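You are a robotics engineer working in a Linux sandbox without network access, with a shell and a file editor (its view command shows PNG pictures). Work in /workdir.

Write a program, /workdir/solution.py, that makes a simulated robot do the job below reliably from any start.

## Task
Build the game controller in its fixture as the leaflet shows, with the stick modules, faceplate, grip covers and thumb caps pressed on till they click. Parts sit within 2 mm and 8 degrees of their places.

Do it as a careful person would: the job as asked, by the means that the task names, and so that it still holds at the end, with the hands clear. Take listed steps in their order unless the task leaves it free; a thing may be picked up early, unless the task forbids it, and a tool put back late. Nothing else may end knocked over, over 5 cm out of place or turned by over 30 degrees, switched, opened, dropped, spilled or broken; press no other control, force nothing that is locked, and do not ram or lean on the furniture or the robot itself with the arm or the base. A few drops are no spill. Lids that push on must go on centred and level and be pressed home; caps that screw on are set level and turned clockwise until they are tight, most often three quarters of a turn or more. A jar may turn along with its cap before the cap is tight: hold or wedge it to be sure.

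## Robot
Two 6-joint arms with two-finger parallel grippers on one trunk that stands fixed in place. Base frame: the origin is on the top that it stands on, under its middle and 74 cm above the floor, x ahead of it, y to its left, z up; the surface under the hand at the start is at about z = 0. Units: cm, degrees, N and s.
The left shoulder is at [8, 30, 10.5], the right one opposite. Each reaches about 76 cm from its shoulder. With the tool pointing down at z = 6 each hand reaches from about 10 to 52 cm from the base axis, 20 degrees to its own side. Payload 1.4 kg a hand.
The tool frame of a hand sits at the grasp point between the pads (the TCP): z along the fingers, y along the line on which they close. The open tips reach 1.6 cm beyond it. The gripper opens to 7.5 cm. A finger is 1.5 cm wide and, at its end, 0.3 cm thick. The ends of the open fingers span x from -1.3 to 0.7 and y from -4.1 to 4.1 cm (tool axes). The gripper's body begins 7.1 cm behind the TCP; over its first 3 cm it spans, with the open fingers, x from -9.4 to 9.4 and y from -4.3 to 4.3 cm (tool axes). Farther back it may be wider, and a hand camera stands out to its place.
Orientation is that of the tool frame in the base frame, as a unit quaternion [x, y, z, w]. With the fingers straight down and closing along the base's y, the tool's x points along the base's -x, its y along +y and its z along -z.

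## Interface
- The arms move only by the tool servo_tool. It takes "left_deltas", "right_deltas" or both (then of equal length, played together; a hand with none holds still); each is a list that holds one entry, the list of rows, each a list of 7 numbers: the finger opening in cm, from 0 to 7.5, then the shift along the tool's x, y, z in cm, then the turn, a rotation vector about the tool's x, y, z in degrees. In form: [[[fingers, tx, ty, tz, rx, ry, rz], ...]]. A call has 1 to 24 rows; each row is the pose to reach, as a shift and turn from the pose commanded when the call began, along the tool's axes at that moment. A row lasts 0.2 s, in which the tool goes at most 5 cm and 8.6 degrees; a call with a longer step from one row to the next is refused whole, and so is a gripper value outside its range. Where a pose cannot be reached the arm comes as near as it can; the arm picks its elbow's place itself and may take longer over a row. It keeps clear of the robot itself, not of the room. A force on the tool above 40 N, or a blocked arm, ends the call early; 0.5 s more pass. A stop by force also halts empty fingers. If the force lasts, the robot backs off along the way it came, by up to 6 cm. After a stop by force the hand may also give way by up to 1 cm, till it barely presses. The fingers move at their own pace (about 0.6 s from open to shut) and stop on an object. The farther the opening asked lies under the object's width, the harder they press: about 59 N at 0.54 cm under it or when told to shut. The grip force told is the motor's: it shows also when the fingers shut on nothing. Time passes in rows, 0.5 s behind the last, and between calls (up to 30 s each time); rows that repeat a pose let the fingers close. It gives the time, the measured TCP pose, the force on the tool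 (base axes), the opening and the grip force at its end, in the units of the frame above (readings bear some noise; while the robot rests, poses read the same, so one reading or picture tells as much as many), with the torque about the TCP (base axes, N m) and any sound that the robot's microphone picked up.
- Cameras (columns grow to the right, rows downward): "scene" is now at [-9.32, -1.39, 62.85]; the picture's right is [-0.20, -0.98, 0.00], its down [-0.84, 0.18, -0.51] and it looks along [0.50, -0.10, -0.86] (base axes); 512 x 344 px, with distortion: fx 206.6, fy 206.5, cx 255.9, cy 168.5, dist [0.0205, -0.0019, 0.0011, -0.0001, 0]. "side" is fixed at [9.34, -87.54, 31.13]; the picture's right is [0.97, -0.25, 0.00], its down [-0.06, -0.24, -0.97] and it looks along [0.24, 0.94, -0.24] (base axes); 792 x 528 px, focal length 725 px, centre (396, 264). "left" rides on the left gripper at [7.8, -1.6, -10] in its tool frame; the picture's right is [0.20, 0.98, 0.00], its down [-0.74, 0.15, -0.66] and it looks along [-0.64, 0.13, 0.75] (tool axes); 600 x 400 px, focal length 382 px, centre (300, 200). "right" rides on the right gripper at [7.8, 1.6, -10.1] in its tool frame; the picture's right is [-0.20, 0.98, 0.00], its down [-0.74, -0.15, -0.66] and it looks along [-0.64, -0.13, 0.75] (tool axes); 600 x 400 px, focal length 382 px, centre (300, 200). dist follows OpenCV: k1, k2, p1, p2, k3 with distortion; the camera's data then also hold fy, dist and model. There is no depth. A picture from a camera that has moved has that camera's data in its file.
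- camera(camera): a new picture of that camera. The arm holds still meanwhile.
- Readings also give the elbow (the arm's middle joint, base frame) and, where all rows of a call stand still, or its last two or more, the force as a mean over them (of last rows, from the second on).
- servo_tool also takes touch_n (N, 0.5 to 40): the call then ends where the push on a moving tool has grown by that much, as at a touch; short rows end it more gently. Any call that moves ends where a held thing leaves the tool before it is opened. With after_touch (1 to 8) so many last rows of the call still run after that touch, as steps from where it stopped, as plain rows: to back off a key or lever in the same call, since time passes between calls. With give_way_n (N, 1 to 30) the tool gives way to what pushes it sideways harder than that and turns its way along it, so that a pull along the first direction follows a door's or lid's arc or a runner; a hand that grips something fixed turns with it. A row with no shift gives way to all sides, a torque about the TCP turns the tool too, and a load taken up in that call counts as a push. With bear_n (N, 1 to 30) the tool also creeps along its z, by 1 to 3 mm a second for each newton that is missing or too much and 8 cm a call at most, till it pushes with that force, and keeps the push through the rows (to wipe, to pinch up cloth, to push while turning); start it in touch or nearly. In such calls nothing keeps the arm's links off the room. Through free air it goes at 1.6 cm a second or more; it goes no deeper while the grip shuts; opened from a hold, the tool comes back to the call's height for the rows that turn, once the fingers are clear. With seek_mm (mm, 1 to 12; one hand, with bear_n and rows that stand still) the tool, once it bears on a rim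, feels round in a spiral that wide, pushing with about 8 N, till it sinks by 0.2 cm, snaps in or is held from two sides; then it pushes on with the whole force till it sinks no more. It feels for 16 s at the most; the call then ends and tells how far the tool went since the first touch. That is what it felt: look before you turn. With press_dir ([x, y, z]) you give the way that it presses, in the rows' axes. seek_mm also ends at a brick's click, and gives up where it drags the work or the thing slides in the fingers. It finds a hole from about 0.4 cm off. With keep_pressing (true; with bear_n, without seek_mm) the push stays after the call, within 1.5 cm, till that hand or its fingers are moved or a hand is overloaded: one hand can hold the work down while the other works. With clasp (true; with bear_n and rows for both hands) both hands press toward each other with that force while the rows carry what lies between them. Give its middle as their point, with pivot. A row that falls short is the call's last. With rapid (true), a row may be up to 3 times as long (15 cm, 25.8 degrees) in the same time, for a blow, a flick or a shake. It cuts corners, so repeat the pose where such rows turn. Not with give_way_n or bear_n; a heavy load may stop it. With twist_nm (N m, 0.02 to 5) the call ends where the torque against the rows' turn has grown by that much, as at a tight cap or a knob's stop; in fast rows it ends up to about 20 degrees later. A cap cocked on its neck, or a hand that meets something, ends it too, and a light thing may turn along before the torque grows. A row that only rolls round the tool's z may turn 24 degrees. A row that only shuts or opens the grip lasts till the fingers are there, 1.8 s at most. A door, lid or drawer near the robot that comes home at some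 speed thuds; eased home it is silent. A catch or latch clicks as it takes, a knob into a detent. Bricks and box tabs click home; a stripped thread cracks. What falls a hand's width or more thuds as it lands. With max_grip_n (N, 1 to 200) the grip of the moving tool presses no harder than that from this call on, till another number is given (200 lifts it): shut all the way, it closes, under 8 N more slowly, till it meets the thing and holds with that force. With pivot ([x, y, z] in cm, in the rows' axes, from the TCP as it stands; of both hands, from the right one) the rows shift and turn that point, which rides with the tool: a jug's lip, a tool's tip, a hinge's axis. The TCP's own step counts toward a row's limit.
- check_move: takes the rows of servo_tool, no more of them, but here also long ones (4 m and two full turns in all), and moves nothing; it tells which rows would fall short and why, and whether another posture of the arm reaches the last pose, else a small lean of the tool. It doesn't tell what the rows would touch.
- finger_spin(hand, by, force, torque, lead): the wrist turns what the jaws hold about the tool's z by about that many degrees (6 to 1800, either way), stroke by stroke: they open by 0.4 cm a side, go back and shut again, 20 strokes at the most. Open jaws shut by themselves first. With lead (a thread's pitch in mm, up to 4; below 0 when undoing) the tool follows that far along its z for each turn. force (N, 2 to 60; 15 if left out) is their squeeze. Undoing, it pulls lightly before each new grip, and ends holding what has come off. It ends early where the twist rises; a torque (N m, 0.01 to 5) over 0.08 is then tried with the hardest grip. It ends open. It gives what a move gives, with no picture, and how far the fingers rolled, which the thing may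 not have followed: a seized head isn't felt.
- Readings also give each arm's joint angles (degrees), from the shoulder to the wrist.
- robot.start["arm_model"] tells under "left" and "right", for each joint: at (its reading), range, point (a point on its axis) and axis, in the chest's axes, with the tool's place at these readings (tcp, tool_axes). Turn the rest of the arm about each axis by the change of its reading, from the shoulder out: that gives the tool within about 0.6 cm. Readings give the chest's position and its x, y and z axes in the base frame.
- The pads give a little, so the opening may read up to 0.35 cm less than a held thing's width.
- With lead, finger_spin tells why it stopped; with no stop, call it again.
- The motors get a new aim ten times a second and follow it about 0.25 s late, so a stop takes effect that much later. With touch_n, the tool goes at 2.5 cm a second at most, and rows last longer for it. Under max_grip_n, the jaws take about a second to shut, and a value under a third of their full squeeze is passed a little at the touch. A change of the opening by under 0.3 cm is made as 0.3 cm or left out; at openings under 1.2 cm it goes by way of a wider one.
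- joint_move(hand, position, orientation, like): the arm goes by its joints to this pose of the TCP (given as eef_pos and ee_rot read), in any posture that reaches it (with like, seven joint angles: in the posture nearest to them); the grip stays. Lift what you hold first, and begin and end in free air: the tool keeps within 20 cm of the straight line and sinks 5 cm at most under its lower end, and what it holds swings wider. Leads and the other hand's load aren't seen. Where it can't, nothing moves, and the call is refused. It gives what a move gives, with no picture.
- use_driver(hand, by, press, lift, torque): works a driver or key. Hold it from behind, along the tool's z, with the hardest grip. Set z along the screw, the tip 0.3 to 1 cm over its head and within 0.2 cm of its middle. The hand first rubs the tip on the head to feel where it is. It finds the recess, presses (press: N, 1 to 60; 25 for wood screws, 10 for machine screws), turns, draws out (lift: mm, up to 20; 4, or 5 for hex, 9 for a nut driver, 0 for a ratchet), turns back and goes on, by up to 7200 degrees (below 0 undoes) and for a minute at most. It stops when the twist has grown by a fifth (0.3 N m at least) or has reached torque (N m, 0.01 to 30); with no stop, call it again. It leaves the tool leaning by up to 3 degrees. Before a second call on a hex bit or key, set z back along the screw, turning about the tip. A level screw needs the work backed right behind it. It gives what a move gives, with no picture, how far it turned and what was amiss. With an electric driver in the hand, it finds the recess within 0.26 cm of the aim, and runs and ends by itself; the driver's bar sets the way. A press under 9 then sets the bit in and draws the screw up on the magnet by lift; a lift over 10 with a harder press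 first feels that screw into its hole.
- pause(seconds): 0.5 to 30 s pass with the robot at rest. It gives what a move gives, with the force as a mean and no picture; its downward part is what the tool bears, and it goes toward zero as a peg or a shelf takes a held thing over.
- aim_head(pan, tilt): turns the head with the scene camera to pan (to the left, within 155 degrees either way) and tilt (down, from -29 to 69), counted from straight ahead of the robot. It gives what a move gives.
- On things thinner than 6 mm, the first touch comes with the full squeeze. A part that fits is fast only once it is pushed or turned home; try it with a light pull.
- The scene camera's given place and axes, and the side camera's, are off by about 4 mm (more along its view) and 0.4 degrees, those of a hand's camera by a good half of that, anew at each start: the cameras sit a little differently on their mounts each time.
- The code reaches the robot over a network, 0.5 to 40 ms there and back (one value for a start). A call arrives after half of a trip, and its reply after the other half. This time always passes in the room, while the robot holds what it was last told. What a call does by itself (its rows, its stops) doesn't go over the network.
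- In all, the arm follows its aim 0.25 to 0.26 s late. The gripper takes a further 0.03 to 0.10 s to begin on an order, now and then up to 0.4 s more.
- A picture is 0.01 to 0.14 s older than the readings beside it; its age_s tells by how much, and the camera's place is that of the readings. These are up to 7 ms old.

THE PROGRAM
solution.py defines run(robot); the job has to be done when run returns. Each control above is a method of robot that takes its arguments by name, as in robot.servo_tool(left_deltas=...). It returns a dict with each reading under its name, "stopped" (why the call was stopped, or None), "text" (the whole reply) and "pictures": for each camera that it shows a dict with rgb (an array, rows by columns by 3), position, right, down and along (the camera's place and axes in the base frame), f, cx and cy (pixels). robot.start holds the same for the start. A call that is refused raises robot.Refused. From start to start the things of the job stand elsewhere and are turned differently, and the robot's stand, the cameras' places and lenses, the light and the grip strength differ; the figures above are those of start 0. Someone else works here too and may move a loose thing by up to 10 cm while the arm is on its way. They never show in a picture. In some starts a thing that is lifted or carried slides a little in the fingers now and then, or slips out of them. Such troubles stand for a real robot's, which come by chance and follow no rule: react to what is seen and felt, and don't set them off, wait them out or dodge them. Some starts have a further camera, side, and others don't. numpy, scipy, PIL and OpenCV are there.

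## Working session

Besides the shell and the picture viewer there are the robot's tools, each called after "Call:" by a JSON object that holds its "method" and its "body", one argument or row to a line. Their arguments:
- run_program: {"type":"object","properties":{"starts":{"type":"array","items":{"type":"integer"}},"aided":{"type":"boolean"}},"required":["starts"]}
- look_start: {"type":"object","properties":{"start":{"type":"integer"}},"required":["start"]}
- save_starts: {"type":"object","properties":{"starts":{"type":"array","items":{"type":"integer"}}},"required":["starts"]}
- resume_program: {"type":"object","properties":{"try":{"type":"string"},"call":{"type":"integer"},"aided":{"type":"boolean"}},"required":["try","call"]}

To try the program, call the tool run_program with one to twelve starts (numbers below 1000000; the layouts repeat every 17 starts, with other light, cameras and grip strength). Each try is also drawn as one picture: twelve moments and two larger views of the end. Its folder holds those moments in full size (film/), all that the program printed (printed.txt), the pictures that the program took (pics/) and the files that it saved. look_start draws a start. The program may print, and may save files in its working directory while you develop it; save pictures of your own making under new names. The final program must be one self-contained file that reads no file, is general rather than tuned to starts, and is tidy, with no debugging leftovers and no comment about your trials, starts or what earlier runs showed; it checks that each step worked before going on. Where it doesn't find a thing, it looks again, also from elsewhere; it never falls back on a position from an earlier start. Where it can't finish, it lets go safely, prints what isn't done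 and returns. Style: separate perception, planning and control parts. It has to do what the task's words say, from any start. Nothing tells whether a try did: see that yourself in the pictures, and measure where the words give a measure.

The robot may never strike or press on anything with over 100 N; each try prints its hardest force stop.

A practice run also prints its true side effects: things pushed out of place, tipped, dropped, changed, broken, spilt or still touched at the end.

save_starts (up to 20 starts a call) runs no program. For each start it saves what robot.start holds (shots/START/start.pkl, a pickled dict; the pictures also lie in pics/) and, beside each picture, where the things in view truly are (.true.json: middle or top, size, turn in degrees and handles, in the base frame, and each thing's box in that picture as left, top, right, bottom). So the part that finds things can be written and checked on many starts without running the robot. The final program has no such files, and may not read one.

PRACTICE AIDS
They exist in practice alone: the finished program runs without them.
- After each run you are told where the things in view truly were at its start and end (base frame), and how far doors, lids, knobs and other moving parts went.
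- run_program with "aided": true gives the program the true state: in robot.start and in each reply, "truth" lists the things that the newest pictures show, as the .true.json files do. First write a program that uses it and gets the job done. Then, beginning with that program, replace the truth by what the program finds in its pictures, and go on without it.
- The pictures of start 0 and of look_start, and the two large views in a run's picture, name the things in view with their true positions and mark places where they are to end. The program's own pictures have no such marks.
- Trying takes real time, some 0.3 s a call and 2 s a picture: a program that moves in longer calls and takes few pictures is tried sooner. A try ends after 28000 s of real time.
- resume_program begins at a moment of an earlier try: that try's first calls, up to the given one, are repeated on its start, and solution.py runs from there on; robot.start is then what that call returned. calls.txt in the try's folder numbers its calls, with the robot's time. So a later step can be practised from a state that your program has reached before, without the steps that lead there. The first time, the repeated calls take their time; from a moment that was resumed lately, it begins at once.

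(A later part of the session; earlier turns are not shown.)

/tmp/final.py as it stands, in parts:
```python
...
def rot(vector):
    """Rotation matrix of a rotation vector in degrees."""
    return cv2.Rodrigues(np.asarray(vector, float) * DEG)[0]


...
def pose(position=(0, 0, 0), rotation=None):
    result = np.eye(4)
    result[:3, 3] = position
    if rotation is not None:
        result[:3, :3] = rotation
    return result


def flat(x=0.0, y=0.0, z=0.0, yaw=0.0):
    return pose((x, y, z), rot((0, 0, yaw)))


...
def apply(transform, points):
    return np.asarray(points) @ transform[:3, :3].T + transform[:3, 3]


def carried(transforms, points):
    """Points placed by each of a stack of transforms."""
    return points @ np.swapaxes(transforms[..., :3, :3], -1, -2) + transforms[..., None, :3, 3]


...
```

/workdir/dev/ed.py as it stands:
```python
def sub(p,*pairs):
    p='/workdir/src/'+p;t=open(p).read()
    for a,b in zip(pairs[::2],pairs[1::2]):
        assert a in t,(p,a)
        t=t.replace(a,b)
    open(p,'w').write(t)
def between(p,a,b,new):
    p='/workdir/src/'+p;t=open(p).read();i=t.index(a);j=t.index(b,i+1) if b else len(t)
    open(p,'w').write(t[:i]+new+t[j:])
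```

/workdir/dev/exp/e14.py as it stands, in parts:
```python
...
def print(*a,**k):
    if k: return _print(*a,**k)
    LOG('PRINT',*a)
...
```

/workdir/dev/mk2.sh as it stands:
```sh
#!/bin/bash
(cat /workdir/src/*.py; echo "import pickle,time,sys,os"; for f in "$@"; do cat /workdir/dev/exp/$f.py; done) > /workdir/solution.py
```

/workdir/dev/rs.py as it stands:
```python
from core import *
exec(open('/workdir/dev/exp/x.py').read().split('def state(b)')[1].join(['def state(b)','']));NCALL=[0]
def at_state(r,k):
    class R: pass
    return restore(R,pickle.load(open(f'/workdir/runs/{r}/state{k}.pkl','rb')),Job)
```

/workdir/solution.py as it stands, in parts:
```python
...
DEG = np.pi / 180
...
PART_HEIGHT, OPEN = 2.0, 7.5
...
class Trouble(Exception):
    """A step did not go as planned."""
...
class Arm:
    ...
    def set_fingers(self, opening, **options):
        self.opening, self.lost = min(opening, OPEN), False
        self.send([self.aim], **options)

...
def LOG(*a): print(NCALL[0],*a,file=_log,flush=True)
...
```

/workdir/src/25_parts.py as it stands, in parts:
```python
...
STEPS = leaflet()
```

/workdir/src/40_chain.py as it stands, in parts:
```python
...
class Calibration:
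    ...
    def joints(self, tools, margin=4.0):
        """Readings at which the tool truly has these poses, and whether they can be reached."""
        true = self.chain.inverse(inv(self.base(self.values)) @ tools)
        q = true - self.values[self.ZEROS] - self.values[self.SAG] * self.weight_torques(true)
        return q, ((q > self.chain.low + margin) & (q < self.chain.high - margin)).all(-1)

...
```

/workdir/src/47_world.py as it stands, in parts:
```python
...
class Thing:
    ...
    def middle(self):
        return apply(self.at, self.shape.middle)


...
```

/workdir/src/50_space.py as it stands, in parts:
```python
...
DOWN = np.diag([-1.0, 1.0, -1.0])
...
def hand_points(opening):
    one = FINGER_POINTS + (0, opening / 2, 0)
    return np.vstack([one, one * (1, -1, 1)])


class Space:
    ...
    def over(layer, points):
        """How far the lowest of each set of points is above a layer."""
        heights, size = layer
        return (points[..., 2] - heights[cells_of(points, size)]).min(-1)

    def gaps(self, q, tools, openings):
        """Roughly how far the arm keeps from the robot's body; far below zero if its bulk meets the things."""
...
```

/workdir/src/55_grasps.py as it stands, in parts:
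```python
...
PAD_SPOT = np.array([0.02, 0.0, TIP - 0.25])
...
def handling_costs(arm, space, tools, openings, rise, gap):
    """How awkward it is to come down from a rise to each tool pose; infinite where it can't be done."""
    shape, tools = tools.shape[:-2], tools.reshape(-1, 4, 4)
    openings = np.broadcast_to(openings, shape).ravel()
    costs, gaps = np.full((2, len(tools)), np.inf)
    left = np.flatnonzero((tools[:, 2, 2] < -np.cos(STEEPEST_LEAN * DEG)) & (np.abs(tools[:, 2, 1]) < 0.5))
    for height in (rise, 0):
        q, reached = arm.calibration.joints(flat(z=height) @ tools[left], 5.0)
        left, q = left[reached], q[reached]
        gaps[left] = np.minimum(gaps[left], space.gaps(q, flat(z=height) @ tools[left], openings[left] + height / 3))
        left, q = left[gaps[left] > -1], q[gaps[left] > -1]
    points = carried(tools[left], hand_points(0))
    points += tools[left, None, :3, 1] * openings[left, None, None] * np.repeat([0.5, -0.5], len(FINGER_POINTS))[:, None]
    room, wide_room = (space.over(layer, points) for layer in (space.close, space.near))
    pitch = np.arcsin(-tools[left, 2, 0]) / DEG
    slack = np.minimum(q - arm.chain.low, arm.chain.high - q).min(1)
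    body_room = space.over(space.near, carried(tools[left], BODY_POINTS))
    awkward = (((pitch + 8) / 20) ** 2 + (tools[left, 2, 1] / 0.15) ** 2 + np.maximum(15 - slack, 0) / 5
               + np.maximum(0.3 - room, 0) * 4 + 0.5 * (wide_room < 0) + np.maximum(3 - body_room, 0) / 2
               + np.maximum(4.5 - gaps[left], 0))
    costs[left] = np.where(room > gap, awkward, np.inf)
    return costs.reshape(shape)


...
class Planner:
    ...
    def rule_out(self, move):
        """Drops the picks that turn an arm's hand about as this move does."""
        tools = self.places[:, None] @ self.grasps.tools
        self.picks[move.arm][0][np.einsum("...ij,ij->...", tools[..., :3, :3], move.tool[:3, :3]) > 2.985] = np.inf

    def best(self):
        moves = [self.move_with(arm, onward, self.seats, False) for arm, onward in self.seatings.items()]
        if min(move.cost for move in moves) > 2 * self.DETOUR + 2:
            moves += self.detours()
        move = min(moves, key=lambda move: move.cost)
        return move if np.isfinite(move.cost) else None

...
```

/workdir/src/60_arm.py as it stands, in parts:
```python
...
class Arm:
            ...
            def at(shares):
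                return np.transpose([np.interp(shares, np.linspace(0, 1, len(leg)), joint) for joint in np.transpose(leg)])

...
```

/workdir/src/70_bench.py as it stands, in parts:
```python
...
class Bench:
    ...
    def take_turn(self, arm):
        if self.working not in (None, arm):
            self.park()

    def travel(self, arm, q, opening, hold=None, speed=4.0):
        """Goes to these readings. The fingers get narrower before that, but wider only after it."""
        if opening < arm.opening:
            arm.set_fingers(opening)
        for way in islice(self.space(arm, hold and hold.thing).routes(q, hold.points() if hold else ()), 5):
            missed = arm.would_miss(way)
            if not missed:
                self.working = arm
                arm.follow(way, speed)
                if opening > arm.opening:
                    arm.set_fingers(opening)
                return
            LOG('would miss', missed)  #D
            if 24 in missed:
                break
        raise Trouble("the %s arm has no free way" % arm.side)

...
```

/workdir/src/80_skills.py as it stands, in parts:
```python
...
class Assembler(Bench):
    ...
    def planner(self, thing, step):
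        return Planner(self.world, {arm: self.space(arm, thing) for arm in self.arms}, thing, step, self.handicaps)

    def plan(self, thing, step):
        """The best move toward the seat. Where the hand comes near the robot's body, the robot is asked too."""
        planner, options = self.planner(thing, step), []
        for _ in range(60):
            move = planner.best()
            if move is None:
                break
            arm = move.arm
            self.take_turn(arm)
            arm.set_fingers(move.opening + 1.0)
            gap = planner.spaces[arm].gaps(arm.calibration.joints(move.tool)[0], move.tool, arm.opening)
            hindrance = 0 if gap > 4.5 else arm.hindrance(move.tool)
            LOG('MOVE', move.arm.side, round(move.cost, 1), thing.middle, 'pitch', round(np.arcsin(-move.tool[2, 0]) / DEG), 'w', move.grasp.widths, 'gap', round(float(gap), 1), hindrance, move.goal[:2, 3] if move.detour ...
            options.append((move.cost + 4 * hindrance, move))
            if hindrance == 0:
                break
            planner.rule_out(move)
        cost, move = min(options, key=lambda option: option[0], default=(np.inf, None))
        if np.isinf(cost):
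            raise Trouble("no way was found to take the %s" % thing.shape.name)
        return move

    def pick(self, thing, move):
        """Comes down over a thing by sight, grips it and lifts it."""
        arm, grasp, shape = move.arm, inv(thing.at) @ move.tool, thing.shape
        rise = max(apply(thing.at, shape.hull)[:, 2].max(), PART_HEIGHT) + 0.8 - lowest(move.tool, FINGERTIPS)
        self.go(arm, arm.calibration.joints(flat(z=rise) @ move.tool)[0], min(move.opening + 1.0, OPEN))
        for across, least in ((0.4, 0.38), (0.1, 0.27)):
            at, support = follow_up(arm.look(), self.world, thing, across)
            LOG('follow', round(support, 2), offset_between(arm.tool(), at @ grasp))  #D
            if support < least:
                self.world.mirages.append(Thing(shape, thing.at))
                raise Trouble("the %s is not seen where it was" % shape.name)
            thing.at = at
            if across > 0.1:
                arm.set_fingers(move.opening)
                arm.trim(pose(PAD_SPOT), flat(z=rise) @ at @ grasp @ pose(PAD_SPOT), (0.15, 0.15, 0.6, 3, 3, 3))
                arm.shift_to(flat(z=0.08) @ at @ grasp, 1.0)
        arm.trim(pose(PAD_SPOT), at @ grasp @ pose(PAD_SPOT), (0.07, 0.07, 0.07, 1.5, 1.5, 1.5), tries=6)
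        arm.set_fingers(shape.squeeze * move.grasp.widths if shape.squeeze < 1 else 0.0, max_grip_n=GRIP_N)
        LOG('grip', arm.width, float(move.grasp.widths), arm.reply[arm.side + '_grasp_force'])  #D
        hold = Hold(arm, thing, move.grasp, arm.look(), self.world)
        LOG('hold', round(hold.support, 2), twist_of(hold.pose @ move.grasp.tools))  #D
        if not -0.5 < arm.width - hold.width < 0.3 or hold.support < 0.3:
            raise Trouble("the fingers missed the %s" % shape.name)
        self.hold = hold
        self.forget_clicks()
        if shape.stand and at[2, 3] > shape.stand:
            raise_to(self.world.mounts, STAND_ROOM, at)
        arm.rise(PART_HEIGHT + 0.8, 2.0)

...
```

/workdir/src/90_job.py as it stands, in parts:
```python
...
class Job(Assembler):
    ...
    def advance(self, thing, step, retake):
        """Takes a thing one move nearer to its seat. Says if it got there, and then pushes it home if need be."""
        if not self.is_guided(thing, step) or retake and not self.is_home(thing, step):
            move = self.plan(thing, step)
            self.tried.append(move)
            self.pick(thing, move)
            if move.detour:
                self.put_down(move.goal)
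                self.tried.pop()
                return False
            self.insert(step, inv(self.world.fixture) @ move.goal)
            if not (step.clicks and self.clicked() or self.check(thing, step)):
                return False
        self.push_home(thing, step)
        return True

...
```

Call:
{"method": "resume_program", "body": {
  "try": "027_start50",
  "call": 1291
}}

```text
start 50: the program ran to its end; ended at 1627 s after 257 calls; force stops 0; side effects: none; picture: runs/031_start50/film.png
truly, at the start (base frame, cm): battery pack middle [30.7, 13.8, 0.9], turned -56.0 degrees; main circuit board middle [41.0, 11.9, 1.8], turned -91.0 degrees; rumble motor middle [19.6, 25.5, 0.7], turned 169.0 degrees; shoulder button middle [49.2, -5.9, 0.8], turned 150.0 degrees; rumble motor middle [10.1, 15.8, 0.7], turned -73.0 degrees; shoulder button middle [37.5, 26.8, 0.8], turned 59.0 degrees; yellow face button middle [22.6, -21.1, 0.9], turned 22.0 degrees; red face button middle [19.8, -8.9, 0.9], turned -162.0 degrees; blue face button middle [47.2, -20.1, 0.9], turned -143.0 degrees; green face button middle [20.4, -45.5, 0.9], turned -46.0 degrees; direction pad middle [12.6, -23.2, 1.0], turned -130.0 degrees; centre button middle [17.3, -26.6, 0.8], turned -148.0 degrees; white faceplate middle [40.9, -34.2, 1.5], turned -90.0 degrees; orange stick module middle [19.2, 13.3, 1.1], turned -78.0 degrees; orange thumb cap middle [18.5, -23.2, 0.9], turned 8.0 degrees; left grip cover middle [43.3, 29.4, 1.0], turned 120.0 degrees
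truly, at the end (base frame, cm): main circuit board middle [32.9, -11.1, 3.0], turned -91.0 degrees; direction pad middle [12.6, -23.2, 1.0], turned -130.0 degrees; centre button middle [34.6, -11.1, 4.3], turned 89.0 degrees; white faceplate middle [33.3, -11.1, 3.8], turned -91.0 degrees; orange stick module middle [32.1, -9.1, 3.8], turned -91.0 degrees; orange thumb cap middle [18.5, -23.2, 0.9], turned 8.0 degrees; left grip cover middle [28.5, -4.8, 3.7], turned -91.0 degrees; purple stick module middle [32.1, -13.3, 3.8], turned -92.0 degrees; purple thumb cap middle [21.0, -1.6, 0.9], turned 6.0 degrees; right grip cover middle [28.3, -17.2, 3.7], turned -91.0 degrees; large arcade button middle [26.8, -55.4, 1.8], turned -90.0 degrees; large arcade button middle [32.4, -55.4, 1.8], turned -90.0 degrees; kitting tray middle [34.5, -34.2, 0.4], turned -90.0 degrees; shaft sleeve middle [26.8, -61.6, 2.2], turned 90.0 degrees; large arcade button middle [38.0, -55.4, 1.8], turned -90.0 degrees; kitting tray middle [35.2, -58.5, 0.9], turned -90.0 degrees
16 the direction pad could not be seated
92 180 MB
```

```bash
cd /workdir/runs/031_start50; grep -v "trim\|MISHAP\|PRINT" log.txt | sed "s/; no clear.*//; s/the arm would meet//"| cut -c1-170 | head -40
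```

```text
1291 ===== 16 direction pad
1292   >> right hand would fall short: row 21, 22, 23, 24 (row 21:  the robot's body; short by 0.4 cm and 2.0 degrees
1292 would miss [21, 22, 23, 24]
1292 TROUBLE the right arm has no free way
1293   >> right hand would fall short: row 21, 22, 23, 24 (row 21:  the robot's body; short by 0.7 cm and 1.0 degrees
1293 would miss [21, 22, 23, 24]
1293 TROUBLE the right arm has no free way
1299 inspect 0.78 [-0.04  0.02  0.  ] 0.1
1301   >> right hand would fall short: row 13, 14, 15, 16, 18, 20, 21, 22, 24 (row 13:  the robot's body; short by 1.1 cm and 2.0 degrees
1301 MOVE right 11.4 [ 12.99 -23.41   1.33] pitch -30 w 2.54 gap -0.7 inf [15.25  8.75]
1303   >> right hand would fall short: row 14, 16, 18, 20, 22, 24 (row 14:  the robot's body; short by 0.4 cm and 1.0 degrees
1303 MOVE right 14.0 [ 12.99 -23.41   1.33] pitch -35 w 2.54 gap -0.5 inf [15.25  8.75]
1308   >> left hand would fall short: row 13, 14, 15, 16, 17, 18, 19, 20, 21, 22, 23, 24 (row 13:  the other arm; short by 2.0 cm and 2.0 degrees
1308 MOVE left 14.4 [ 12.99 -23.41   1.33] pitch 30 w 2.54 gap -0.3 inf 
1310   >> right hand would fall short: row 13, 14, 15, 16, 18, 20, 21, 22, 24 (row 13:  the robot's body; short by 0.5 cm and 2.0 degrees
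1310 MOVE right 14.5 [ 12.99 -23.41   1.33] pitch -40 w 2.54 gap 0.4 inf [15.25  8.75]
1312   >> left hand would fall short: row 14, 16, 17, 19, 20, 21, 22, 23, 24 (row 14:  the other arm; short by 0.5 cm and 1.0 degrees
1312 MOVE left 17.5 [ 12.99 -23.41   1.33] pitch 40 w 2.54 gap 0.1 inf [15.25  8.75]
1312 TROUBLE no way was found to take the direction pad
1319 inspect 0.78 [-0.01  0.05  0.01] 0.1
1321   >> right hand would fall short: row 13, 14, 15, 16, 18, 20, 21, 22, 24 (row 13:  the robot's body; short by 1.1 cm and 2.0 degrees
1321 MOVE right 11.4 [ 12.97 -23.36   1.34] pitch -30 w 2.54 gap -0.7 inf [15.25  8.75]
1323   >> right hand would fall short: row 13, 14, 15, 16, 18, 20, 21, 22, 24 (row 13:  the robot's body; short by 1.1 cm and 3.0 degrees
1323 MOVE right 14.0 [ 12.97 -23.36   1.34] pitch -40 w 2.54 gap 0.4 inf [15.25  8.75]
1325   >> right hand would fall short: row 14, 18, 20, 22, 24 (row 14:  the robot's body; short by 0.4 cm and 1.0 degrees
1325 MOVE right 14.0 [ 12.97 -23.36   1.34] pitch -35 w 2.54 gap -0.5 4 [15.25  8.75]
1330   >> left hand would fall short: row 13, 14, 15, 16, 17, 18, 19, 20, 21, 22, 23, 24 (row 13:  the other arm; short by 2.0 cm and 2.0 degrees
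1330 MOVE left 14.4 [ 12.97 -23.36   1.34] pitch 30 w 2.54 gap -0.2 inf 
1332   >> left hand would fall short: row 14, 16, 17, 19, 20, 21, 22, 23, 24 (row 14:  the other arm; short by 0.5 cm and 1.0 degrees
1332 MOVE left 17.5 [ 12.97 -23.36   1.34] pitch 40 w 2.54 gap 0.1 inf [15.25  8.75]
1334   >> right hand would fall short: row 23 (row 23:  the robot's body; short by 0.3 cm and 0.0 degrees
1334 would miss [23]
1335   >> right hand would fall short: row 23 (row 23:  the robot's body; short by 0.3 cm and 0.0 degrees
1335 would miss [23]
1336   >> right hand would fall short: row 23 (row 23:  the robot's body; short by 0.3 cm and 0.0 degrees
1336 would miss [23]
1337   >> right hand would fall short: row 23 (row 23:  the robot's body; short by 0.3 cm and 0.0 degrees
1337 would miss [23]
1338   >> right hand would fall short: row 23 (row 23:  the robot's body; short by 0.3 cm and 0.0 degrees
1338 would miss [23]
```

```bash
cd /workdir/dev; cat > _a.py <<'E'
from rs import *
b=at_state('027_start50',16);st=STEPS[16]
th=next(t for t in b.world.loose if t.shape is st.shape)
p=b.planner(th,st);print(th.middle,[(t.shape.name,t.middle.round(1)) for t in b.world.loose])
a=b.arms[1];sp=p.spaces[a]
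for yaw in (0,3):
    for pitch in (-45,-40,-35,-30,-20):
        turn=(th.at@flat(yaw=90*yaw))[:3,:3]@rot((0,-pitch,0))@DOWN
        tool=pose(apply(th.at,(0,0,1.6)),turn)@pose(-PAD_SPOT)
        q,ok=a.calibration.joints(tool,5.0);q2,ok2=a.calibration.joints(flat(z=3)@tool,5.0)
        g=[sp.gaps(q,tool,o) for o in (3,3.7)]+[sp.gaps(q2,flat(z=3)@tool,o) for o in (3,4,4.7)]
        c=[handling_costs(a,sp,tool[None],o,3.0,.12)[0] for o in (3.04,3.74)]
        print('  ',yaw,pitch,tool[:2,0].round(1),q.round(),ok,ok2,np.round(g,1),np.round(c,1),sp.over(sp.close,carried(tool,hand_points(3.04))).round(2))
E
python3 _a.py
```

```text
[ 13.026 -23.43    1.324] [('purple thumb cap', array([21.5, -1.9,  1.1])), ('orange thumb cap', array([ 19. , -23.5,   1.1])), ('direction pad', array([ 13. , -23.4,   1.3]))]
   0 -45 [-0.5 -0.5] [ 47.  25. 125.  77.  90.  -4.] True False [-60.  -60.    0.5   0.5   0.5] [inf inf] 0.8
   0 -40 [-0.5 -0.6] [ 47.  20. 127.  75.  90.  -4.] True True [0.4 0.4 0.2 0.2 0.2] [7.7 8.2] 1.08
   0 -35 [-0.5 -0.6] [ 47.  15. 130.  73.  90.  -4.] True True [-0.1 -0.1 -0.1 -0.1 -0.1] [6.4 6.4] 1.1
   0 -30 [-0.6 -0.7] [ 47.   9. 132.  70.  90.  -5.] True True [-0.7 -0.7 -0.5 -0.5 -0.5] [6.4 6.4] 1.13
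   0 -20 [-0.6 -0.7] [ 46.  -2. 137.  67.  89.  -5.] True True [-2.  -2.  -1.4 -1.4 -1.4] [inf inf] 1.2
   3 -45 [-0.5  0.5] [-11.  14. 141.  68.  68.  20.] True True [-60.  -60.    0.3   0.   -0.2] [inf inf] 0.62
   3 -40 [-0.6  0.5] [ -9.   8. 142.  67.  69.  23.] True True [ 0.4  0.2 -0.  -0.4 -0.6] [8.8 inf] 1.08
   3 -35 [-0.6  0.5] [ -8.   2. 144.  66.  71.  26.] True True [-0.  -0.3 -0.4 -0.7 -1. ] [7.4 7.6] 1.1
   3 -30 [-0.7  0.6] [ -6.  -4. 145.  66.  72.  29.] True True [-0.5 -0.8 -0.7 -1.1 -1.3] [inf inf] 1.13
   3 -20 [-0.7  0.6] [ -0. -16. 148.  65.  76.  37.] True True [-1.5 -1.7 -1.3 -1.7 -2. ] [inf inf] 1.19
```

```bash
cd /workdir/dev; cat > /tmp/e.py <<'E'
from ed import *
sub('55_grasps.py',"tools[left], openings[left] + height / 3))","tools[left], openings[left]))",
"left, q = left[gaps[left] > -1], q[gaps[left] > -1]","left, q = left[gaps[left] > -1.5], q[gaps[left] > -1.5]")
sub('70_bench.py',"            if not missed:\n","            if min(missed, default=24) >= 22 and 24 not in missed:\n")
between('80_skills.py',"    def plan(","    def pick(",'''    def plan(self, thing, step):
        """The best move toward the seat, and the opening with which to go there.

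        Where the hand comes near the robot's body, the robot is asked too. Narrow fingers need less room there.
        """
        planner, options = self.planner(thing, step), []
        for _ in range(40):
            move = planner.best()
            if move is None or move.cost > min((cost for cost, _, _ in options), default=np.inf):
                break
            arm = move.arm
            self.take_turn(arm)
            for handicap, opening in ((0, min(move.opening + 1.0, OPEN)), (3, float(move.grasp.widths) + 0.6)):
                arm.set_fingers(opening)
                gap = planner.spaces[arm].gaps(arm.calibration.joints(move.tool)[0], move.tool, opening)
                hindrance = 0 if gap > 4.5 else arm.hindrance(move.tool)
                LOG('MOVE', move.arm.side, round(move.cost, 1), thing.middle, 'pitch', round(np.arcsin(-move.tool[2, 0]) / DEG), 'w', move.grasp.widths, round(opening, 1), 'gap', round(float(gap), 1), hindrance, move.goal[:2, 3] if move.detour else '')  #D
                options.append((move.cost + handicap + 4 * hindrance, move, opening))
                if hindrance == 0:
                    break
            if options[-1][0] == move.cost:
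                break
            planner.rule_out(move)
        cost, move, opening = min(options, key=lambda option: option[0], default=(np.inf, None, None))
        if np.isinf(cost):
            raise Trouble("no way was found to take the %s" % thing.shape.name)
        return move, opening

''')
sub('80_skills.py',"def pick(self, thing, move):","def pick(self, thing, move, opening):",
"[0], min(move.opening + 1.0, OPEN))\n        for across","[0], opening)\n        for across",
"arm.set_fingers(move.opening)","arm.set_fingers(min(move.opening, opening))")
sub('90_job.py',"move = self.plan(thing, step)","move, opening = self.plan(thing, step)","self.pick(thing, move)","self.pick(thing, move, opening)")
E
PYTHONPATH=. python3 /tmp/e.py; ./mk2.sh x e14; sed -i "s/    #RESUME/    RESUME=('027_start50',16)/" ../solution.py
```

```text
(no output)
```

Call:
{"method": "resume_program", "body": {
  "try": "027_start50",
  "call": 1291
}}

```text
start 50: the program ran to its end; ended at 1677 s after 249 calls; force stops 0; side effects: none; picture: runs/032_start50/film.png
truly, at the start (base frame, cm): battery pack middle [30.7, 13.8, 0.9], turned -56.0 degrees; main circuit board middle [41.0, 11.9, 1.8], turned -91.0 degrees; rumble motor middle [19.6, 25.5, 0.7], turned 169.0 degrees; shoulder button middle [49.2, -5.9, 0.8], turned 150.0 degrees; rumble motor middle [10.1, 15.8, 0.7], turned -73.0 degrees; shoulder button middle [37.5, 26.8, 0.8], turned 59.0 degrees; yellow face button middle [22.6, -21.1, 0.9], turned 22.0 degrees; red face button middle [19.8, -8.9, 0.9], turned -162.0 degrees; blue face button middle [47.2, -20.1, 0.9], turned -143.0 degrees; green face button middle [20.4, -45.5, 0.9], turned -46.0 degrees; direction pad middle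 [12.6, -23.2, 1.0], turned -130.0 degrees; centre button middle [17.3, -26.6, 0.8], turned -148.0 degrees; white faceplate middle [40.9, -34.2, 1.5], turned -90.0 degrees; orange stick module middle [19.2, 13.3, 1.1], turned -78.0 degrees; orange thumb cap middle [18.5, -23.2, 0.9], turned 8.0 degrees; left grip cover middle [43.3, 29.4, 1.0], turned 120.0 degrees
truly, at the end (base frame, cm): direction pad middle [33.4, -5.8, 4.5], turned -90.0 degrees; centre button middle [34.6, -11.1, 4.3], turned 89.0 degrees; white faceplate middle [33.2, -11.1, 3.8], turned -91.0 degrees; orange stick module middle [32.1, -9.1, 3.8], turned -91.0 degrees; orange thumb cap middle [32.1, -9.0, 5.0], turned -52.0 degrees; left grip cover middle [28.4, -4.8, 3.7], turned -91.0 degrees; purple stick module middle [32.0, -13.3, 3.8], turned -91.0 degrees; purple thumb cap middle [32.0, -13.2, 5.0], turned 137.0 degrees; right grip cover middle [28.3, -17.2, 3.7], turned -91.0 degrees; large arcade button middle [26.8, -55.4, 1.8], turned -90.0 degrees; large arcade button middle [32.4, -55.4, 1.8], turned -90.0 degrees; kitting tray middle [34.5, -34.2, 0.4], turned -90.0 degrees; shaft sleeve middle [26.8, -61.6, 2.2], turned 90.0 degrees; large arcade button middle [38.0, -55.4, 1.8], turned -90.0 degrees; kitting tray middle [35.2, -58.5, 0.9], turned -90.0 degrees; dust washer middle [32.4, -61.6, 1.3], turned 90.0 degrees
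done
116 199 MB
```

```bash
cd /workdir/runs/032_start50; grep -v "trim\|MISHAP\|PRINT\|track\|>>" log.txt | cut -c1-150 | head -44; cd ../../dev; ./mk2.sh x e14
```

```text
1291 ===== 16 direction pad
1292 would miss [21, 22, 23, 24]
1292 TROUBLE the right arm has no free way
1293 would miss [21, 22, 23, 24]
1293 TROUBLE the right arm has no free way
1299 inspect 0.78 [-0.04  0.03  0.01] 0.0
1301 MOVE right 11.4 [ 12.98 -23.4    1.33] pitch -30 w 2.54 4.7 gap -0.7 inf [15.25  8.75]
1303 MOVE right 11.4 [ 12.98 -23.4    1.33] pitch -30 w 2.54 3.1 gap -0.7 4 [15.25  8.75]
1305 MOVE right 11.8 [ 12.98 -23.4    1.33] pitch -30 w 2.54 4.7 gap -1.2 inf [15.25  8.75]
1307 MOVE right 11.8 [ 12.98 -23.4    1.33] pitch -30 w 2.54 3.1 gap -0.6 4 [15.25  8.75]
1309 MOVE right 14.4 [ 12.98 -23.4    1.33] pitch 20 w 2.54 4.7 gap -1.7 inf 
1311 MOVE right 14.4 [ 12.98 -23.4    1.33] pitch 20 w 2.54 3.1 gap -1.3 inf 
1316 MOVE left 14.4 [ 12.98 -23.4    1.33] pitch 30 w 2.54 4.7 gap -0.3 inf 
1318 MOVE left 14.4 [ 12.98 -23.4    1.33] pitch 30 w 2.54 3.1 gap -0.3 inf 
1320 MOVE right 14.5 [ 12.98 -23.4    1.33] pitch -40 w 2.54 4.7 gap 0.4 inf [15.25  8.75]
1322 MOVE right 14.5 [ 12.98 -23.4    1.33] pitch -40 w 2.54 3.1 gap 0.4 4 [15.25  8.75]
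1324 MOVE right 14.7 [ 12.98 -23.4    1.33] pitch -20 w 2.54 4.0 gap -1.7 inf [15.25  4.25]
1326 MOVE right 14.7 [ 12.98 -23.4    1.33] pitch -20 w 2.54 3.1 gap -1.4 inf [15.25  4.25]
1328 MOVE right 15.2 [ 12.98 -23.4    1.33] pitch -40 w 2.54 4.7 gap -0.4 inf [15.25  8.75]
1330 MOVE right 15.2 [ 12.98 -23.4    1.33] pitch -40 w 2.54 3.1 gap 0.1 3 [15.25  8.75]
1332 MOVE right 17.3 [ 12.98 -23.4    1.33] pitch -35 w 2.54 4.0 gap -1.6 inf [15.25  8.75]
1334 MOVE right 17.3 [ 12.98 -23.4    1.33] pitch -35 w 2.54 3.1 gap -1.2 inf [15.25  8.75]
1336 MOVE left 17.5 [ 12.98 -23.4    1.33] pitch 40 w 2.54 4.7 gap 0.1 inf [15.25  8.75]
1338 MOVE left 17.5 [ 12.98 -23.4    1.33] pitch 40 w 2.54 3.1 gap 0.1 inf [15.25  8.75]
1340 MOVE right 20.0 [ 12.98 -23.4    1.33] pitch -45 w 2.54 4.7 gap -1.4 inf [19.75 -6.25]
1342 MOVE right 20.0 [ 12.98 -23.4    1.33] pitch -45 w 2.54 3.1 gap -0.7 inf [19.75 -6.25]
1345 follow 0.82 [ 0.07  0.1  -1.55  0.27 -0.98 -0.08]
1348 follow 0.83 [ 0.18  0.02 -0.05 -0.05 -1.19  0.06]
1352 grip 2.5 2.54 27.5
1353 hold 0.82 [ 0.03 -0.    0.    0.08  0.07  0.36]
1377 inspect 0.73 [ 0.01  0.03 -0.07] 0.0
1378 MOVE right 0.4 [15.04  8.79  1.33] pitch 0 w 2.54 4.7 gap 9.7 0 
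1381 follow 0.73 [ 0.03 -0.03 -1.38  0.14  0.13 -0.53]
1384 follow 0.71 [-0.07  0.05  0.09  0.27  0.19 -0.12]
1386 grip 2.5 2.54 27.1
1387 hold 0.75 [ 0.02 -0.   -0.08  0.14  0.31  0.18]
1407 LOWERED [-0.08 -0.03  0.32  1.65  1.39 -0.88] 1.29 [0. 0.]
1411 CHECK 0.78 0.9 [ 0.   -0.    0.07  0.21  0.33 -0.22] [0.78 0.72 0.32]
1411 ===== 17 orange thumb cap
1417 inspect 0.92 [0.05 0.12 0.01] 0.0
1419 MOVE right 0.6 [ 19.   -23.39   1.13] pitch -10 w 1.77 4.0 gap 4.2 0 
1422 follow 0.89 [-0.12  0.02 -1.6   0.03 -0.73 -0.63]
1425 follow 0.85 [-0.06 -0.04  0.13  0.17 -0.52  0.15]
1431 grip 1.6 1.77 1.6
```

Call:
{"method": "run_program", "body": {
  "starts": [61,67,82,85,53,74]
}}

```text
start 61: the program ran to its end; ended at 1862 s after 1734 calls; force stops 0; side effects: none; picture: runs/033_start61/film.png
truly, at the start (base frame, cm): battery pack middle [34.7, 36.6, 0.5], turned 139.0 degrees; main circuit board middle [41.6, 17.2, 1.8], turned -90.0 degrees; rumble motor middle [20.1, 2.4, 0.7], turned 145.0 degrees; shoulder button middle [30.8, 30.8, 0.8], turned -97.0 degrees; rumble motor middle [48.2, 14.6, 0.7], turned -127.0 degrees; shoulder button middle [43.9, 3.6, 0.8], turned 102.0 degrees; yellow face button middle [41.5, -4.3, 0.9], turned 123.0 degrees; red face button middle [42.1, -1.2, 0.9], turned -179.0 degrees; blue face button middle [38.6, -16.8, 0.9], turned 141.0 degrees; green face button middle [15.5, -20.5, 0.9], turned 103.0 degrees; centre button middle [40.8, -9.7, 0.8], turned -72.0 degrees; white faceplate middle [40.9, -29.2, 1.5], turned -90.0 degrees; orange stick module middle [19.0, 25.3, 1.1], turned -33.0 degrees; orange thumb cap middle [22.6, -14.9, 0.9], turned -70.0 degrees; left grip cover middle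 [47.7, 9.1, 1.0], turned -162.0 degrees; purple stick module middle [43.0, -15.4, 1.1], turned -15.0 degrees
truly, at the end (base frame, cm): battery pack middle [32.7, -6.0, 2.0], turned 90.0 degrees; main circuit board middle [32.9, -6.0, 3.0], turned -90.0 degrees; rumble motor middle [28.7, 0.5, 2.9], turned -90.0 degrees; shoulder button middle [36.2, -10.0, 2.8], turned -90.0 degrees; rumble motor middle [28.7, -12.5, 2.9], turned -90.0 degrees; shoulder button middle [36.2, -2.0, 2.8], turned 90.0 degrees; yellow face button middle [34.6, -11.3, 4.4], turned 120.0 degrees; red face button middle [33.3, -12.5, 4.4], turned 157.0 degrees; blue face button middle [32.2, -11.4, 4.4], turned -176.0 degrees; green face button middle [33.3, -10.1, 4.4], turned -154.0 degrees; direction pad middle [33.4, -0.8, 4.5], turned -90.0 degrees; centre button middle [34.6, -6.1, 4.3], turned -90.0 degrees; white faceplate middle [33.2, -6.0, 3.8], turned -90.0 degrees; orange stick module middle [32.1, -4.0, 3.8], turned -90.0 degrees; orange thumb cap middle [32.0, -3.9, 5.1], turned 170.0 degrees; left grip cover middle [28.4, 0.2, 3.7], turned -90.0 degrees
done
975 915 MB

start 67: the program ran to its end; ended at 609 s after 505 calls; force stops 2, the hardest at 108 N; side effects: none; picture: runs/033_start67/film.png
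truly, at the start (base frame, cm): battery pack middle [30.7, 13.8, 0.9], turned -56.0 degrees; main circuit board middle [41.0, 11.9, 1.8], turned -91.0 degrees; rumble motor middle [19.6, 25.5, 0.7], turned 169.0 degrees; shoulder button middle [49.2, -5.9, 0.8], turned 150.0 degrees; rumble motor middle [10.1, 15.8, 0.7], turned -73.0 degrees; shoulder button middle [37.5, 26.8, 0.8], turned 59.0 degrees; yellow face button middle [22.6, -21.1, 0.9], turned 22.0 degrees; blue face button middle [47.2, -20.1, 0.9], turned -143.0 degrees; green face button middle [20.4, -45.5, 0.9], turned -46.0 degrees; direction pad middle [12.6, -23.2, 1.0], turned -130.0 degrees; centre button middle [17.3, -26.6, 0.8], turned -148.0 degrees; white faceplate middle [40.9, -34.2, 1.5], turned -90.0 degrees; orange stick module middle [19.2, 13.3, 1.1], turned -78.0 degrees; orange thumb cap middle [18.5, -23.2, 0.9], turned 8.0 degrees; left grip cover middle [43.3, 29.4, 1.0], turned 120.0 degrees; purple stick module middle [43.5, -19.8, 1.1], turned -166.0 degrees
truly, at the end (base frame, cm): battery pack middle [35.4, 0.3, 2.9], turned -121.0 degrees; main circuit board middle [41.0, 11.9, 1.8], turned -91.0 degrees; rumble motor middle [20.1, 3.5, 0.7], turned -173.0 degrees; shoulder button middle [49.2, -5.9, 0.8], turned 150.0 degrees; rumble motor middle [33.8, -5.2, 3.4], turned 101.0 degrees; shoulder button middle [37.5, 26.8, 0.8], turned 59.0 degrees; yellow face button middle [22.6, -21.1, 0.9], turned 22.0 degrees; blue face button middle [47.2, -20.1, 0.9], turned -143.0 degrees; green face button middle [20.4, -45.5, 0.9], turned -46.0 degrees; direction pad middle [12.6, -23.2, 1.0], turned -130.0 degrees; centre button middle [17.3, -26.6, 0.8], turned -148.0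 degrees; white faceplate middle [40.9, -34.2, 1.5], turned -90.0 degrees; orange stick module middle [19.2, 13.3, 1.1], turned -78.0 degrees; orange thumb cap middle [18.5, -23.2, 0.9], turned 8.0 degrees; left grip cover middle [43.3, 29.4, 1.0], turned 120.0 degrees; purple stick module middle [43.5, -19.8, 1.1], turned -166.0 degrees
2 the battery pack could not be seated
354 504 MB

start 82: the program ran to its end; ended at 1920 s after 1785 calls; force stops 0; side effects: none; picture: runs/033_start82/film.png
truly, at the start (base frame, cm): battery pack middle [17.4, 2.8, 0.5], turned 34.0 degrees; main circuit board middle [41.6, 17.2, 1.8], turned -90.0 degrees; rumble motor middle [26.8, 15.5, 1.1], turned 143.0 degrees; shoulder button middle [34.1, 19.0, 1.2], turned -167.0 degrees; rumble motor middle [49.9, 27.0, 0.7], turned 119.0 degrees; shoulder button middle [49.1, 7.1, 0.8], turned -71.0 degrees; yellow face button middle [12.4, -11.0, 0.9], turned -73.0 degrees; red face button middle [40.4, -42.7, 0.9], turned -158.0 degrees; blue face button middle [47.7, -4.7, 0.9], turned 123.0 degrees; green face button middle [22.7, -10.6, 0.9], turned 63.0 degrees; direction pad middle [22.8, -31.3, 1.0], turned 179.0 degrees; centre button middle [26.2, -29.6, 1.2], turned -76.0 degrees; white faceplate middle [35.8, -30.7, 1.5], turned 55.0 degrees; orange stick module middle [19.4, -3.6, 1.1], turned -164.0 degrees; orange thumb cap middle [23.6, -17.2, 0.9], turned -73.0 degrees; left grip cover middle [47.5, 1.5, 1.0], turned -124.0 degrees
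truly, at the end (base frame, cm): battery pack middle [32.6, -6.0, 2.0], turned -89.0 degrees; main circuit board middle [32.9, -6.0, 3.0], turned -90.0 degrees; rumble motor middle [28.6, 0.5, 2.9], turned -90.0 degrees; shoulder button middle [36.2, -10.0, 2.8], turned -90.0 degrees; rumble motor middle [28.7, -12.5, 2.9], turned -90.0 degrees; shoulder button middle [36.2, -2.0, 2.8], turned -90.0 degrees; yellow face button middle [34.5, -11.3, 4.4], turned 124.0 degrees; red face button middle [33.3, -12.5, 4.4], turned 80.0 degrees; blue face button middle [32.1, -11.3, 4.4], turned -152.0 degrees; green face button middle [33.3, -10.1, 4.4], turned 24.0 degrees; direction pad middle [33.3, -0.7, 4.5], turned -180.0 degrees; centre button middle [34.5, -6.0, 4.3], turned 90.0 degrees; white faceplate middle [33.2, -6.0, 3.8], turned -90.0 degrees; orange stick module middle [32.0, -4.0, 3.8], turned -90.0 degrees; orange thumb cap middle [32.0, -3.9, 5.0], turned -102.0 degrees; left grip cover middle [28.4, 0.2, 3.7], turned -90.0 degrees
done
1009 945 MB

start 85: the program ran to its end; ended at 1775 s after 1657 calls; force stops 0; side effects: none; picture: runs/033_start85/film.png
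truly, at the start (base frame, cm): battery pack middle [43.4, -12.3, 0.5], turned -24.0 degrees; main circuit board middle [41.6, 17.2, 1.8], turned -90.0 degrees; rumble motor middle [19.7, 21.7, 0.7], turned 141.0 degrees; shoulder button middle [41.1, 28.2, 1.1], turned -147.0 degrees; rumble motor middle [26.4, 32.1, 0.7], turned 128.0 degrees; shoulder button middle [50.0, 6.1, 0.8], turned 97.0 degrees; yellow face button middle [42.1, -2.3, 0.9], turned -110.0 degrees; red face button middle [20.4, -33.1, 0.9], turned -147.0 degrees; green face button middle [30.3, -28.2, 1.3], turned 12.0 degrees; direction pad middle [43.0, -6.2, 1.0], turned 174.0 degrees; centre button middle [45.0, -17.5, 0.8], turned 21.0 degrees; white faceplate middle [40.9, -29.2, 1.5], turned -90.0 degrees; orange stick module middle [46.7, -0.8, 1.1], turned -163.0 degrees; orange thumb cap middle [18.0, -6.2, 0.9], turned 178.0 degrees; left grip cover middle [33.8, 20.7, 1.4], turned 116.0 degrees; purple stick module middle [18.3, -13.3, 1.1], turned 64.0 degrees
truly, at the end (base frame, cm): battery pack middle [32.7, -6.1, 2.0], turned -90.0 degrees; main circuit board middle [32.9, -6.1, 3.0], turned -90.0 degrees; rumble motor middle [28.7, 0.5, 2.9], turned -90.0 degrees; shoulder button middle [36.2, -10.1, 2.8], turned 90.0 degrees; rumble motor middle [28.6, -12.5, 2.9], turned -90.0 degrees; shoulder button middle [36.2, -2.1, 2.8], turned -90.0 degrees; yellow face button middle [34.5, -11.4, 4.4], turned -124.0 degrees; red face button middle [33.3, -12.6, 4.4], turned -3.0 degrees; green face button middle [33.3, -10.2, 4.4], turned 6.0 degrees; direction pad middle [33.4, -0.8, 4.5], turned 180.0 degrees; centre button middle [34.5, -6.1, 4.3], turned 90.0 degrees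; white faceplate middle [33.2, -6.1, 3.8], turned -90.0 degrees; orange stick module middle [32.0, -4.1, 3.8], turned -90.0 degrees; orange thumb cap middle [32.0, -4.0, 5.0], turned -123.0 degrees; left grip cover middle [28.4, 0.2, 3.7], turned -90.0 degrees; purple stick module middle [32.0, -8.3, 3.8], turned -91.0 degrees
done
976 883 MB

start 53: the program ran to its end; ended at 1413 s after 1245 calls; force stops 0; side effects: none; picture: runs/033_start53/film.png
truly, at the start (base frame, cm): battery pack middle [13.1, 6.0, 0.5], turned 175.0 degrees; main circuit board middle [41.6, 7.2, 1.8], turned -90.0 degrees; rumble motor middle [19.3, 8.5, 0.7], turned -59.0 degrees; shoulder button middle [17.0, -20.3, 0.8], turned 124.0 degrees; rumble motor middle [41.0, 20.2, 0.7], turned -75.0 degrees; shoulder button middle [48.3, -1.7, 0.8], turned -51.0 degrees; yellow face button middle [43.2, -15.1, 0.9], turned -99.0 degrees; red face button middle [26.2, -47.5, 1.3], turned 12.0 degrees; blue face button middle [15.3, -41.9, 0.9], turned 74.0 degrees; green face button middle [31.2, -42.7, 1.3], turned 89.0 degrees; direction pad middle [46.7, -9.3, 1.0], turned -107.0 degrees; centre button middle [15.9, -51.2, 0.8], turned 99.0 degrees; white faceplate middle [40.9, -39.2, 1.5], turned -90.0 degrees; orange stick module middle [62.1, -1.1, 1.1], turned 152.0 degrees; orange thumb cap middle [20.8, -8.0, 0.9], turned -170.0 degrees; left grip cover middle [26.4, -0.2, 1.4], turned 37.0 degrees
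truly, at the end (base frame, cm): battery pack middle [32.7, -16.0, 2.0], turned 90.0 degrees; main circuit board middle [32.9, -16.1, 3.0], turned -90.0 degrees; rumble motor middle [28.7, -9.5, 2.9], turned -90.0 degrees; rumble motor middle [28.7, -22.5, 2.9], turned -90.0 degrees; shoulder button middle [36.2, -12.1, 2.8], turned -90.0 degrees; yellow face button middle [34.5, -21.4, 4.4], turned 83.0 degrees; red face button middle [33.3, -22.6, 4.4], turned 87.0 degrees; blue face button middle [32.2, -21.4, 4.4], turned -167.0 degrees; green face button middle [33.3, -20.2, 4.4], turned 132.0 degrees; direction pad middle [33.4, -10.8, 4.5], turned 180.0 degrees; centre button middle [34.6, -16.1, 4.3], turned -90.0 degrees; white faceplate middle [33.2, -16.0, 3.8], turned -90.0 degrees; orange stick module middle [32.1, -14.1, 3.8], turned -90.0 degrees; orange thumb cap middle [32.1, -14.0, 5.0], turned -124.0 degrees; left grip cover middle [28.4, -9.8, 3.7], turned -91.0 degrees; purple stick module middle [32.1, -18.3, 3.8], turned -90.0 degrees
done
760 763 MB

start 74: the program ran to its end; ended at 1593 s after 1386 calls; force stops 0; side effects: none; picture: runs/033_start74/film.png
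truly, at the start (base frame, cm): battery pack middle [44.7, 12.7, 0.5], turned 20.0 degrees; main circuit board middle [42.5, 28.5, 1.8], turned -85.0 degrees; rumble motor middle [20.3, 24.1, 0.7], turned 82.0 degrees; shoulder button middle [45.3, -0.3, 0.8], turned 65.0 degrees; rumble motor middle [14.5, 13.2, 0.7], turned 32.0 degrees; shoulder button middle [9.9, 1.4, 0.8], turned -78.0 degrees; blue face button middle [47.0, 6.6, 0.9], turned 46.0 degrees; green face button middle [20.3, -4.2, 0.9], turned -124.0 degrees; direction pad middle [42.9, -5.3, 1.0], turned 144.0 degrees; centre button middle [37.4, -32.9, 0.8], turned 96.0 degrees; white faceplate middle [40.9, -19.2, 1.5], turned -90.0 degrees; orange stick module middle [22.5, 29.1, 1.1], turned 118.0 degrees; orange thumb cap middle [33.1, -33.0, 0.9], turned 151.0 degrees; left grip cover middle [28.9, 46.3, 1.0], turned -6.0 degrees; purple stick module middle [18.6, 0.2, 1.1], turned 121.0 degrees; purple thumb cap middle [17.3, -16.6, 0.9], turned 140.0 degrees
truly, at the end (base frame, cm): battery pack middle [32.7, 4.1, 2.0], turned 89.0 degrees; main circuit board middle [32.9, 4.0, 3.0], turned -90.0 degrees; rumble motor middle [28.8, 10.5, 2.9], turned -91.0 degrees; shoulder button middle [36.2, 8.0, 2.8], turned -90.0 degrees; rumble motor middle [28.6, -2.4, 2.9], turned -91.0 degrees; shoulder button middle [36.2, 0.0, 2.8], turned -90.0 degrees; yellow face button middle [34.5, -1.3, 4.4], turned -69.0 degrees; blue face button middle [32.1, -1.3, 4.4], turned 23.0 degrees; green face button middle [33.4, -0.1, 4.4], turned -148.0 degrees; direction pad middle [33.4, 9.3, 4.5], turned 90.0 degrees; centre button middle [34.6, 4.0, 4.3], turned -90.0 degrees; white faceplate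 middle [33.2, 4.0, 3.8], turned -90.0 degrees; orange stick module middle [32.1, 6.0, 3.8], turned -90.0 degrees; orange thumb cap middle [32.1, 6.1, 5.0], turned -2.0 degrees; left grip cover middle [28.4, 10.3, 3.7], turned -90.0 degrees; purple stick module middle [32.1, 1.8, 3.8], turned -91.0 degrees
done
843 780 MB
```

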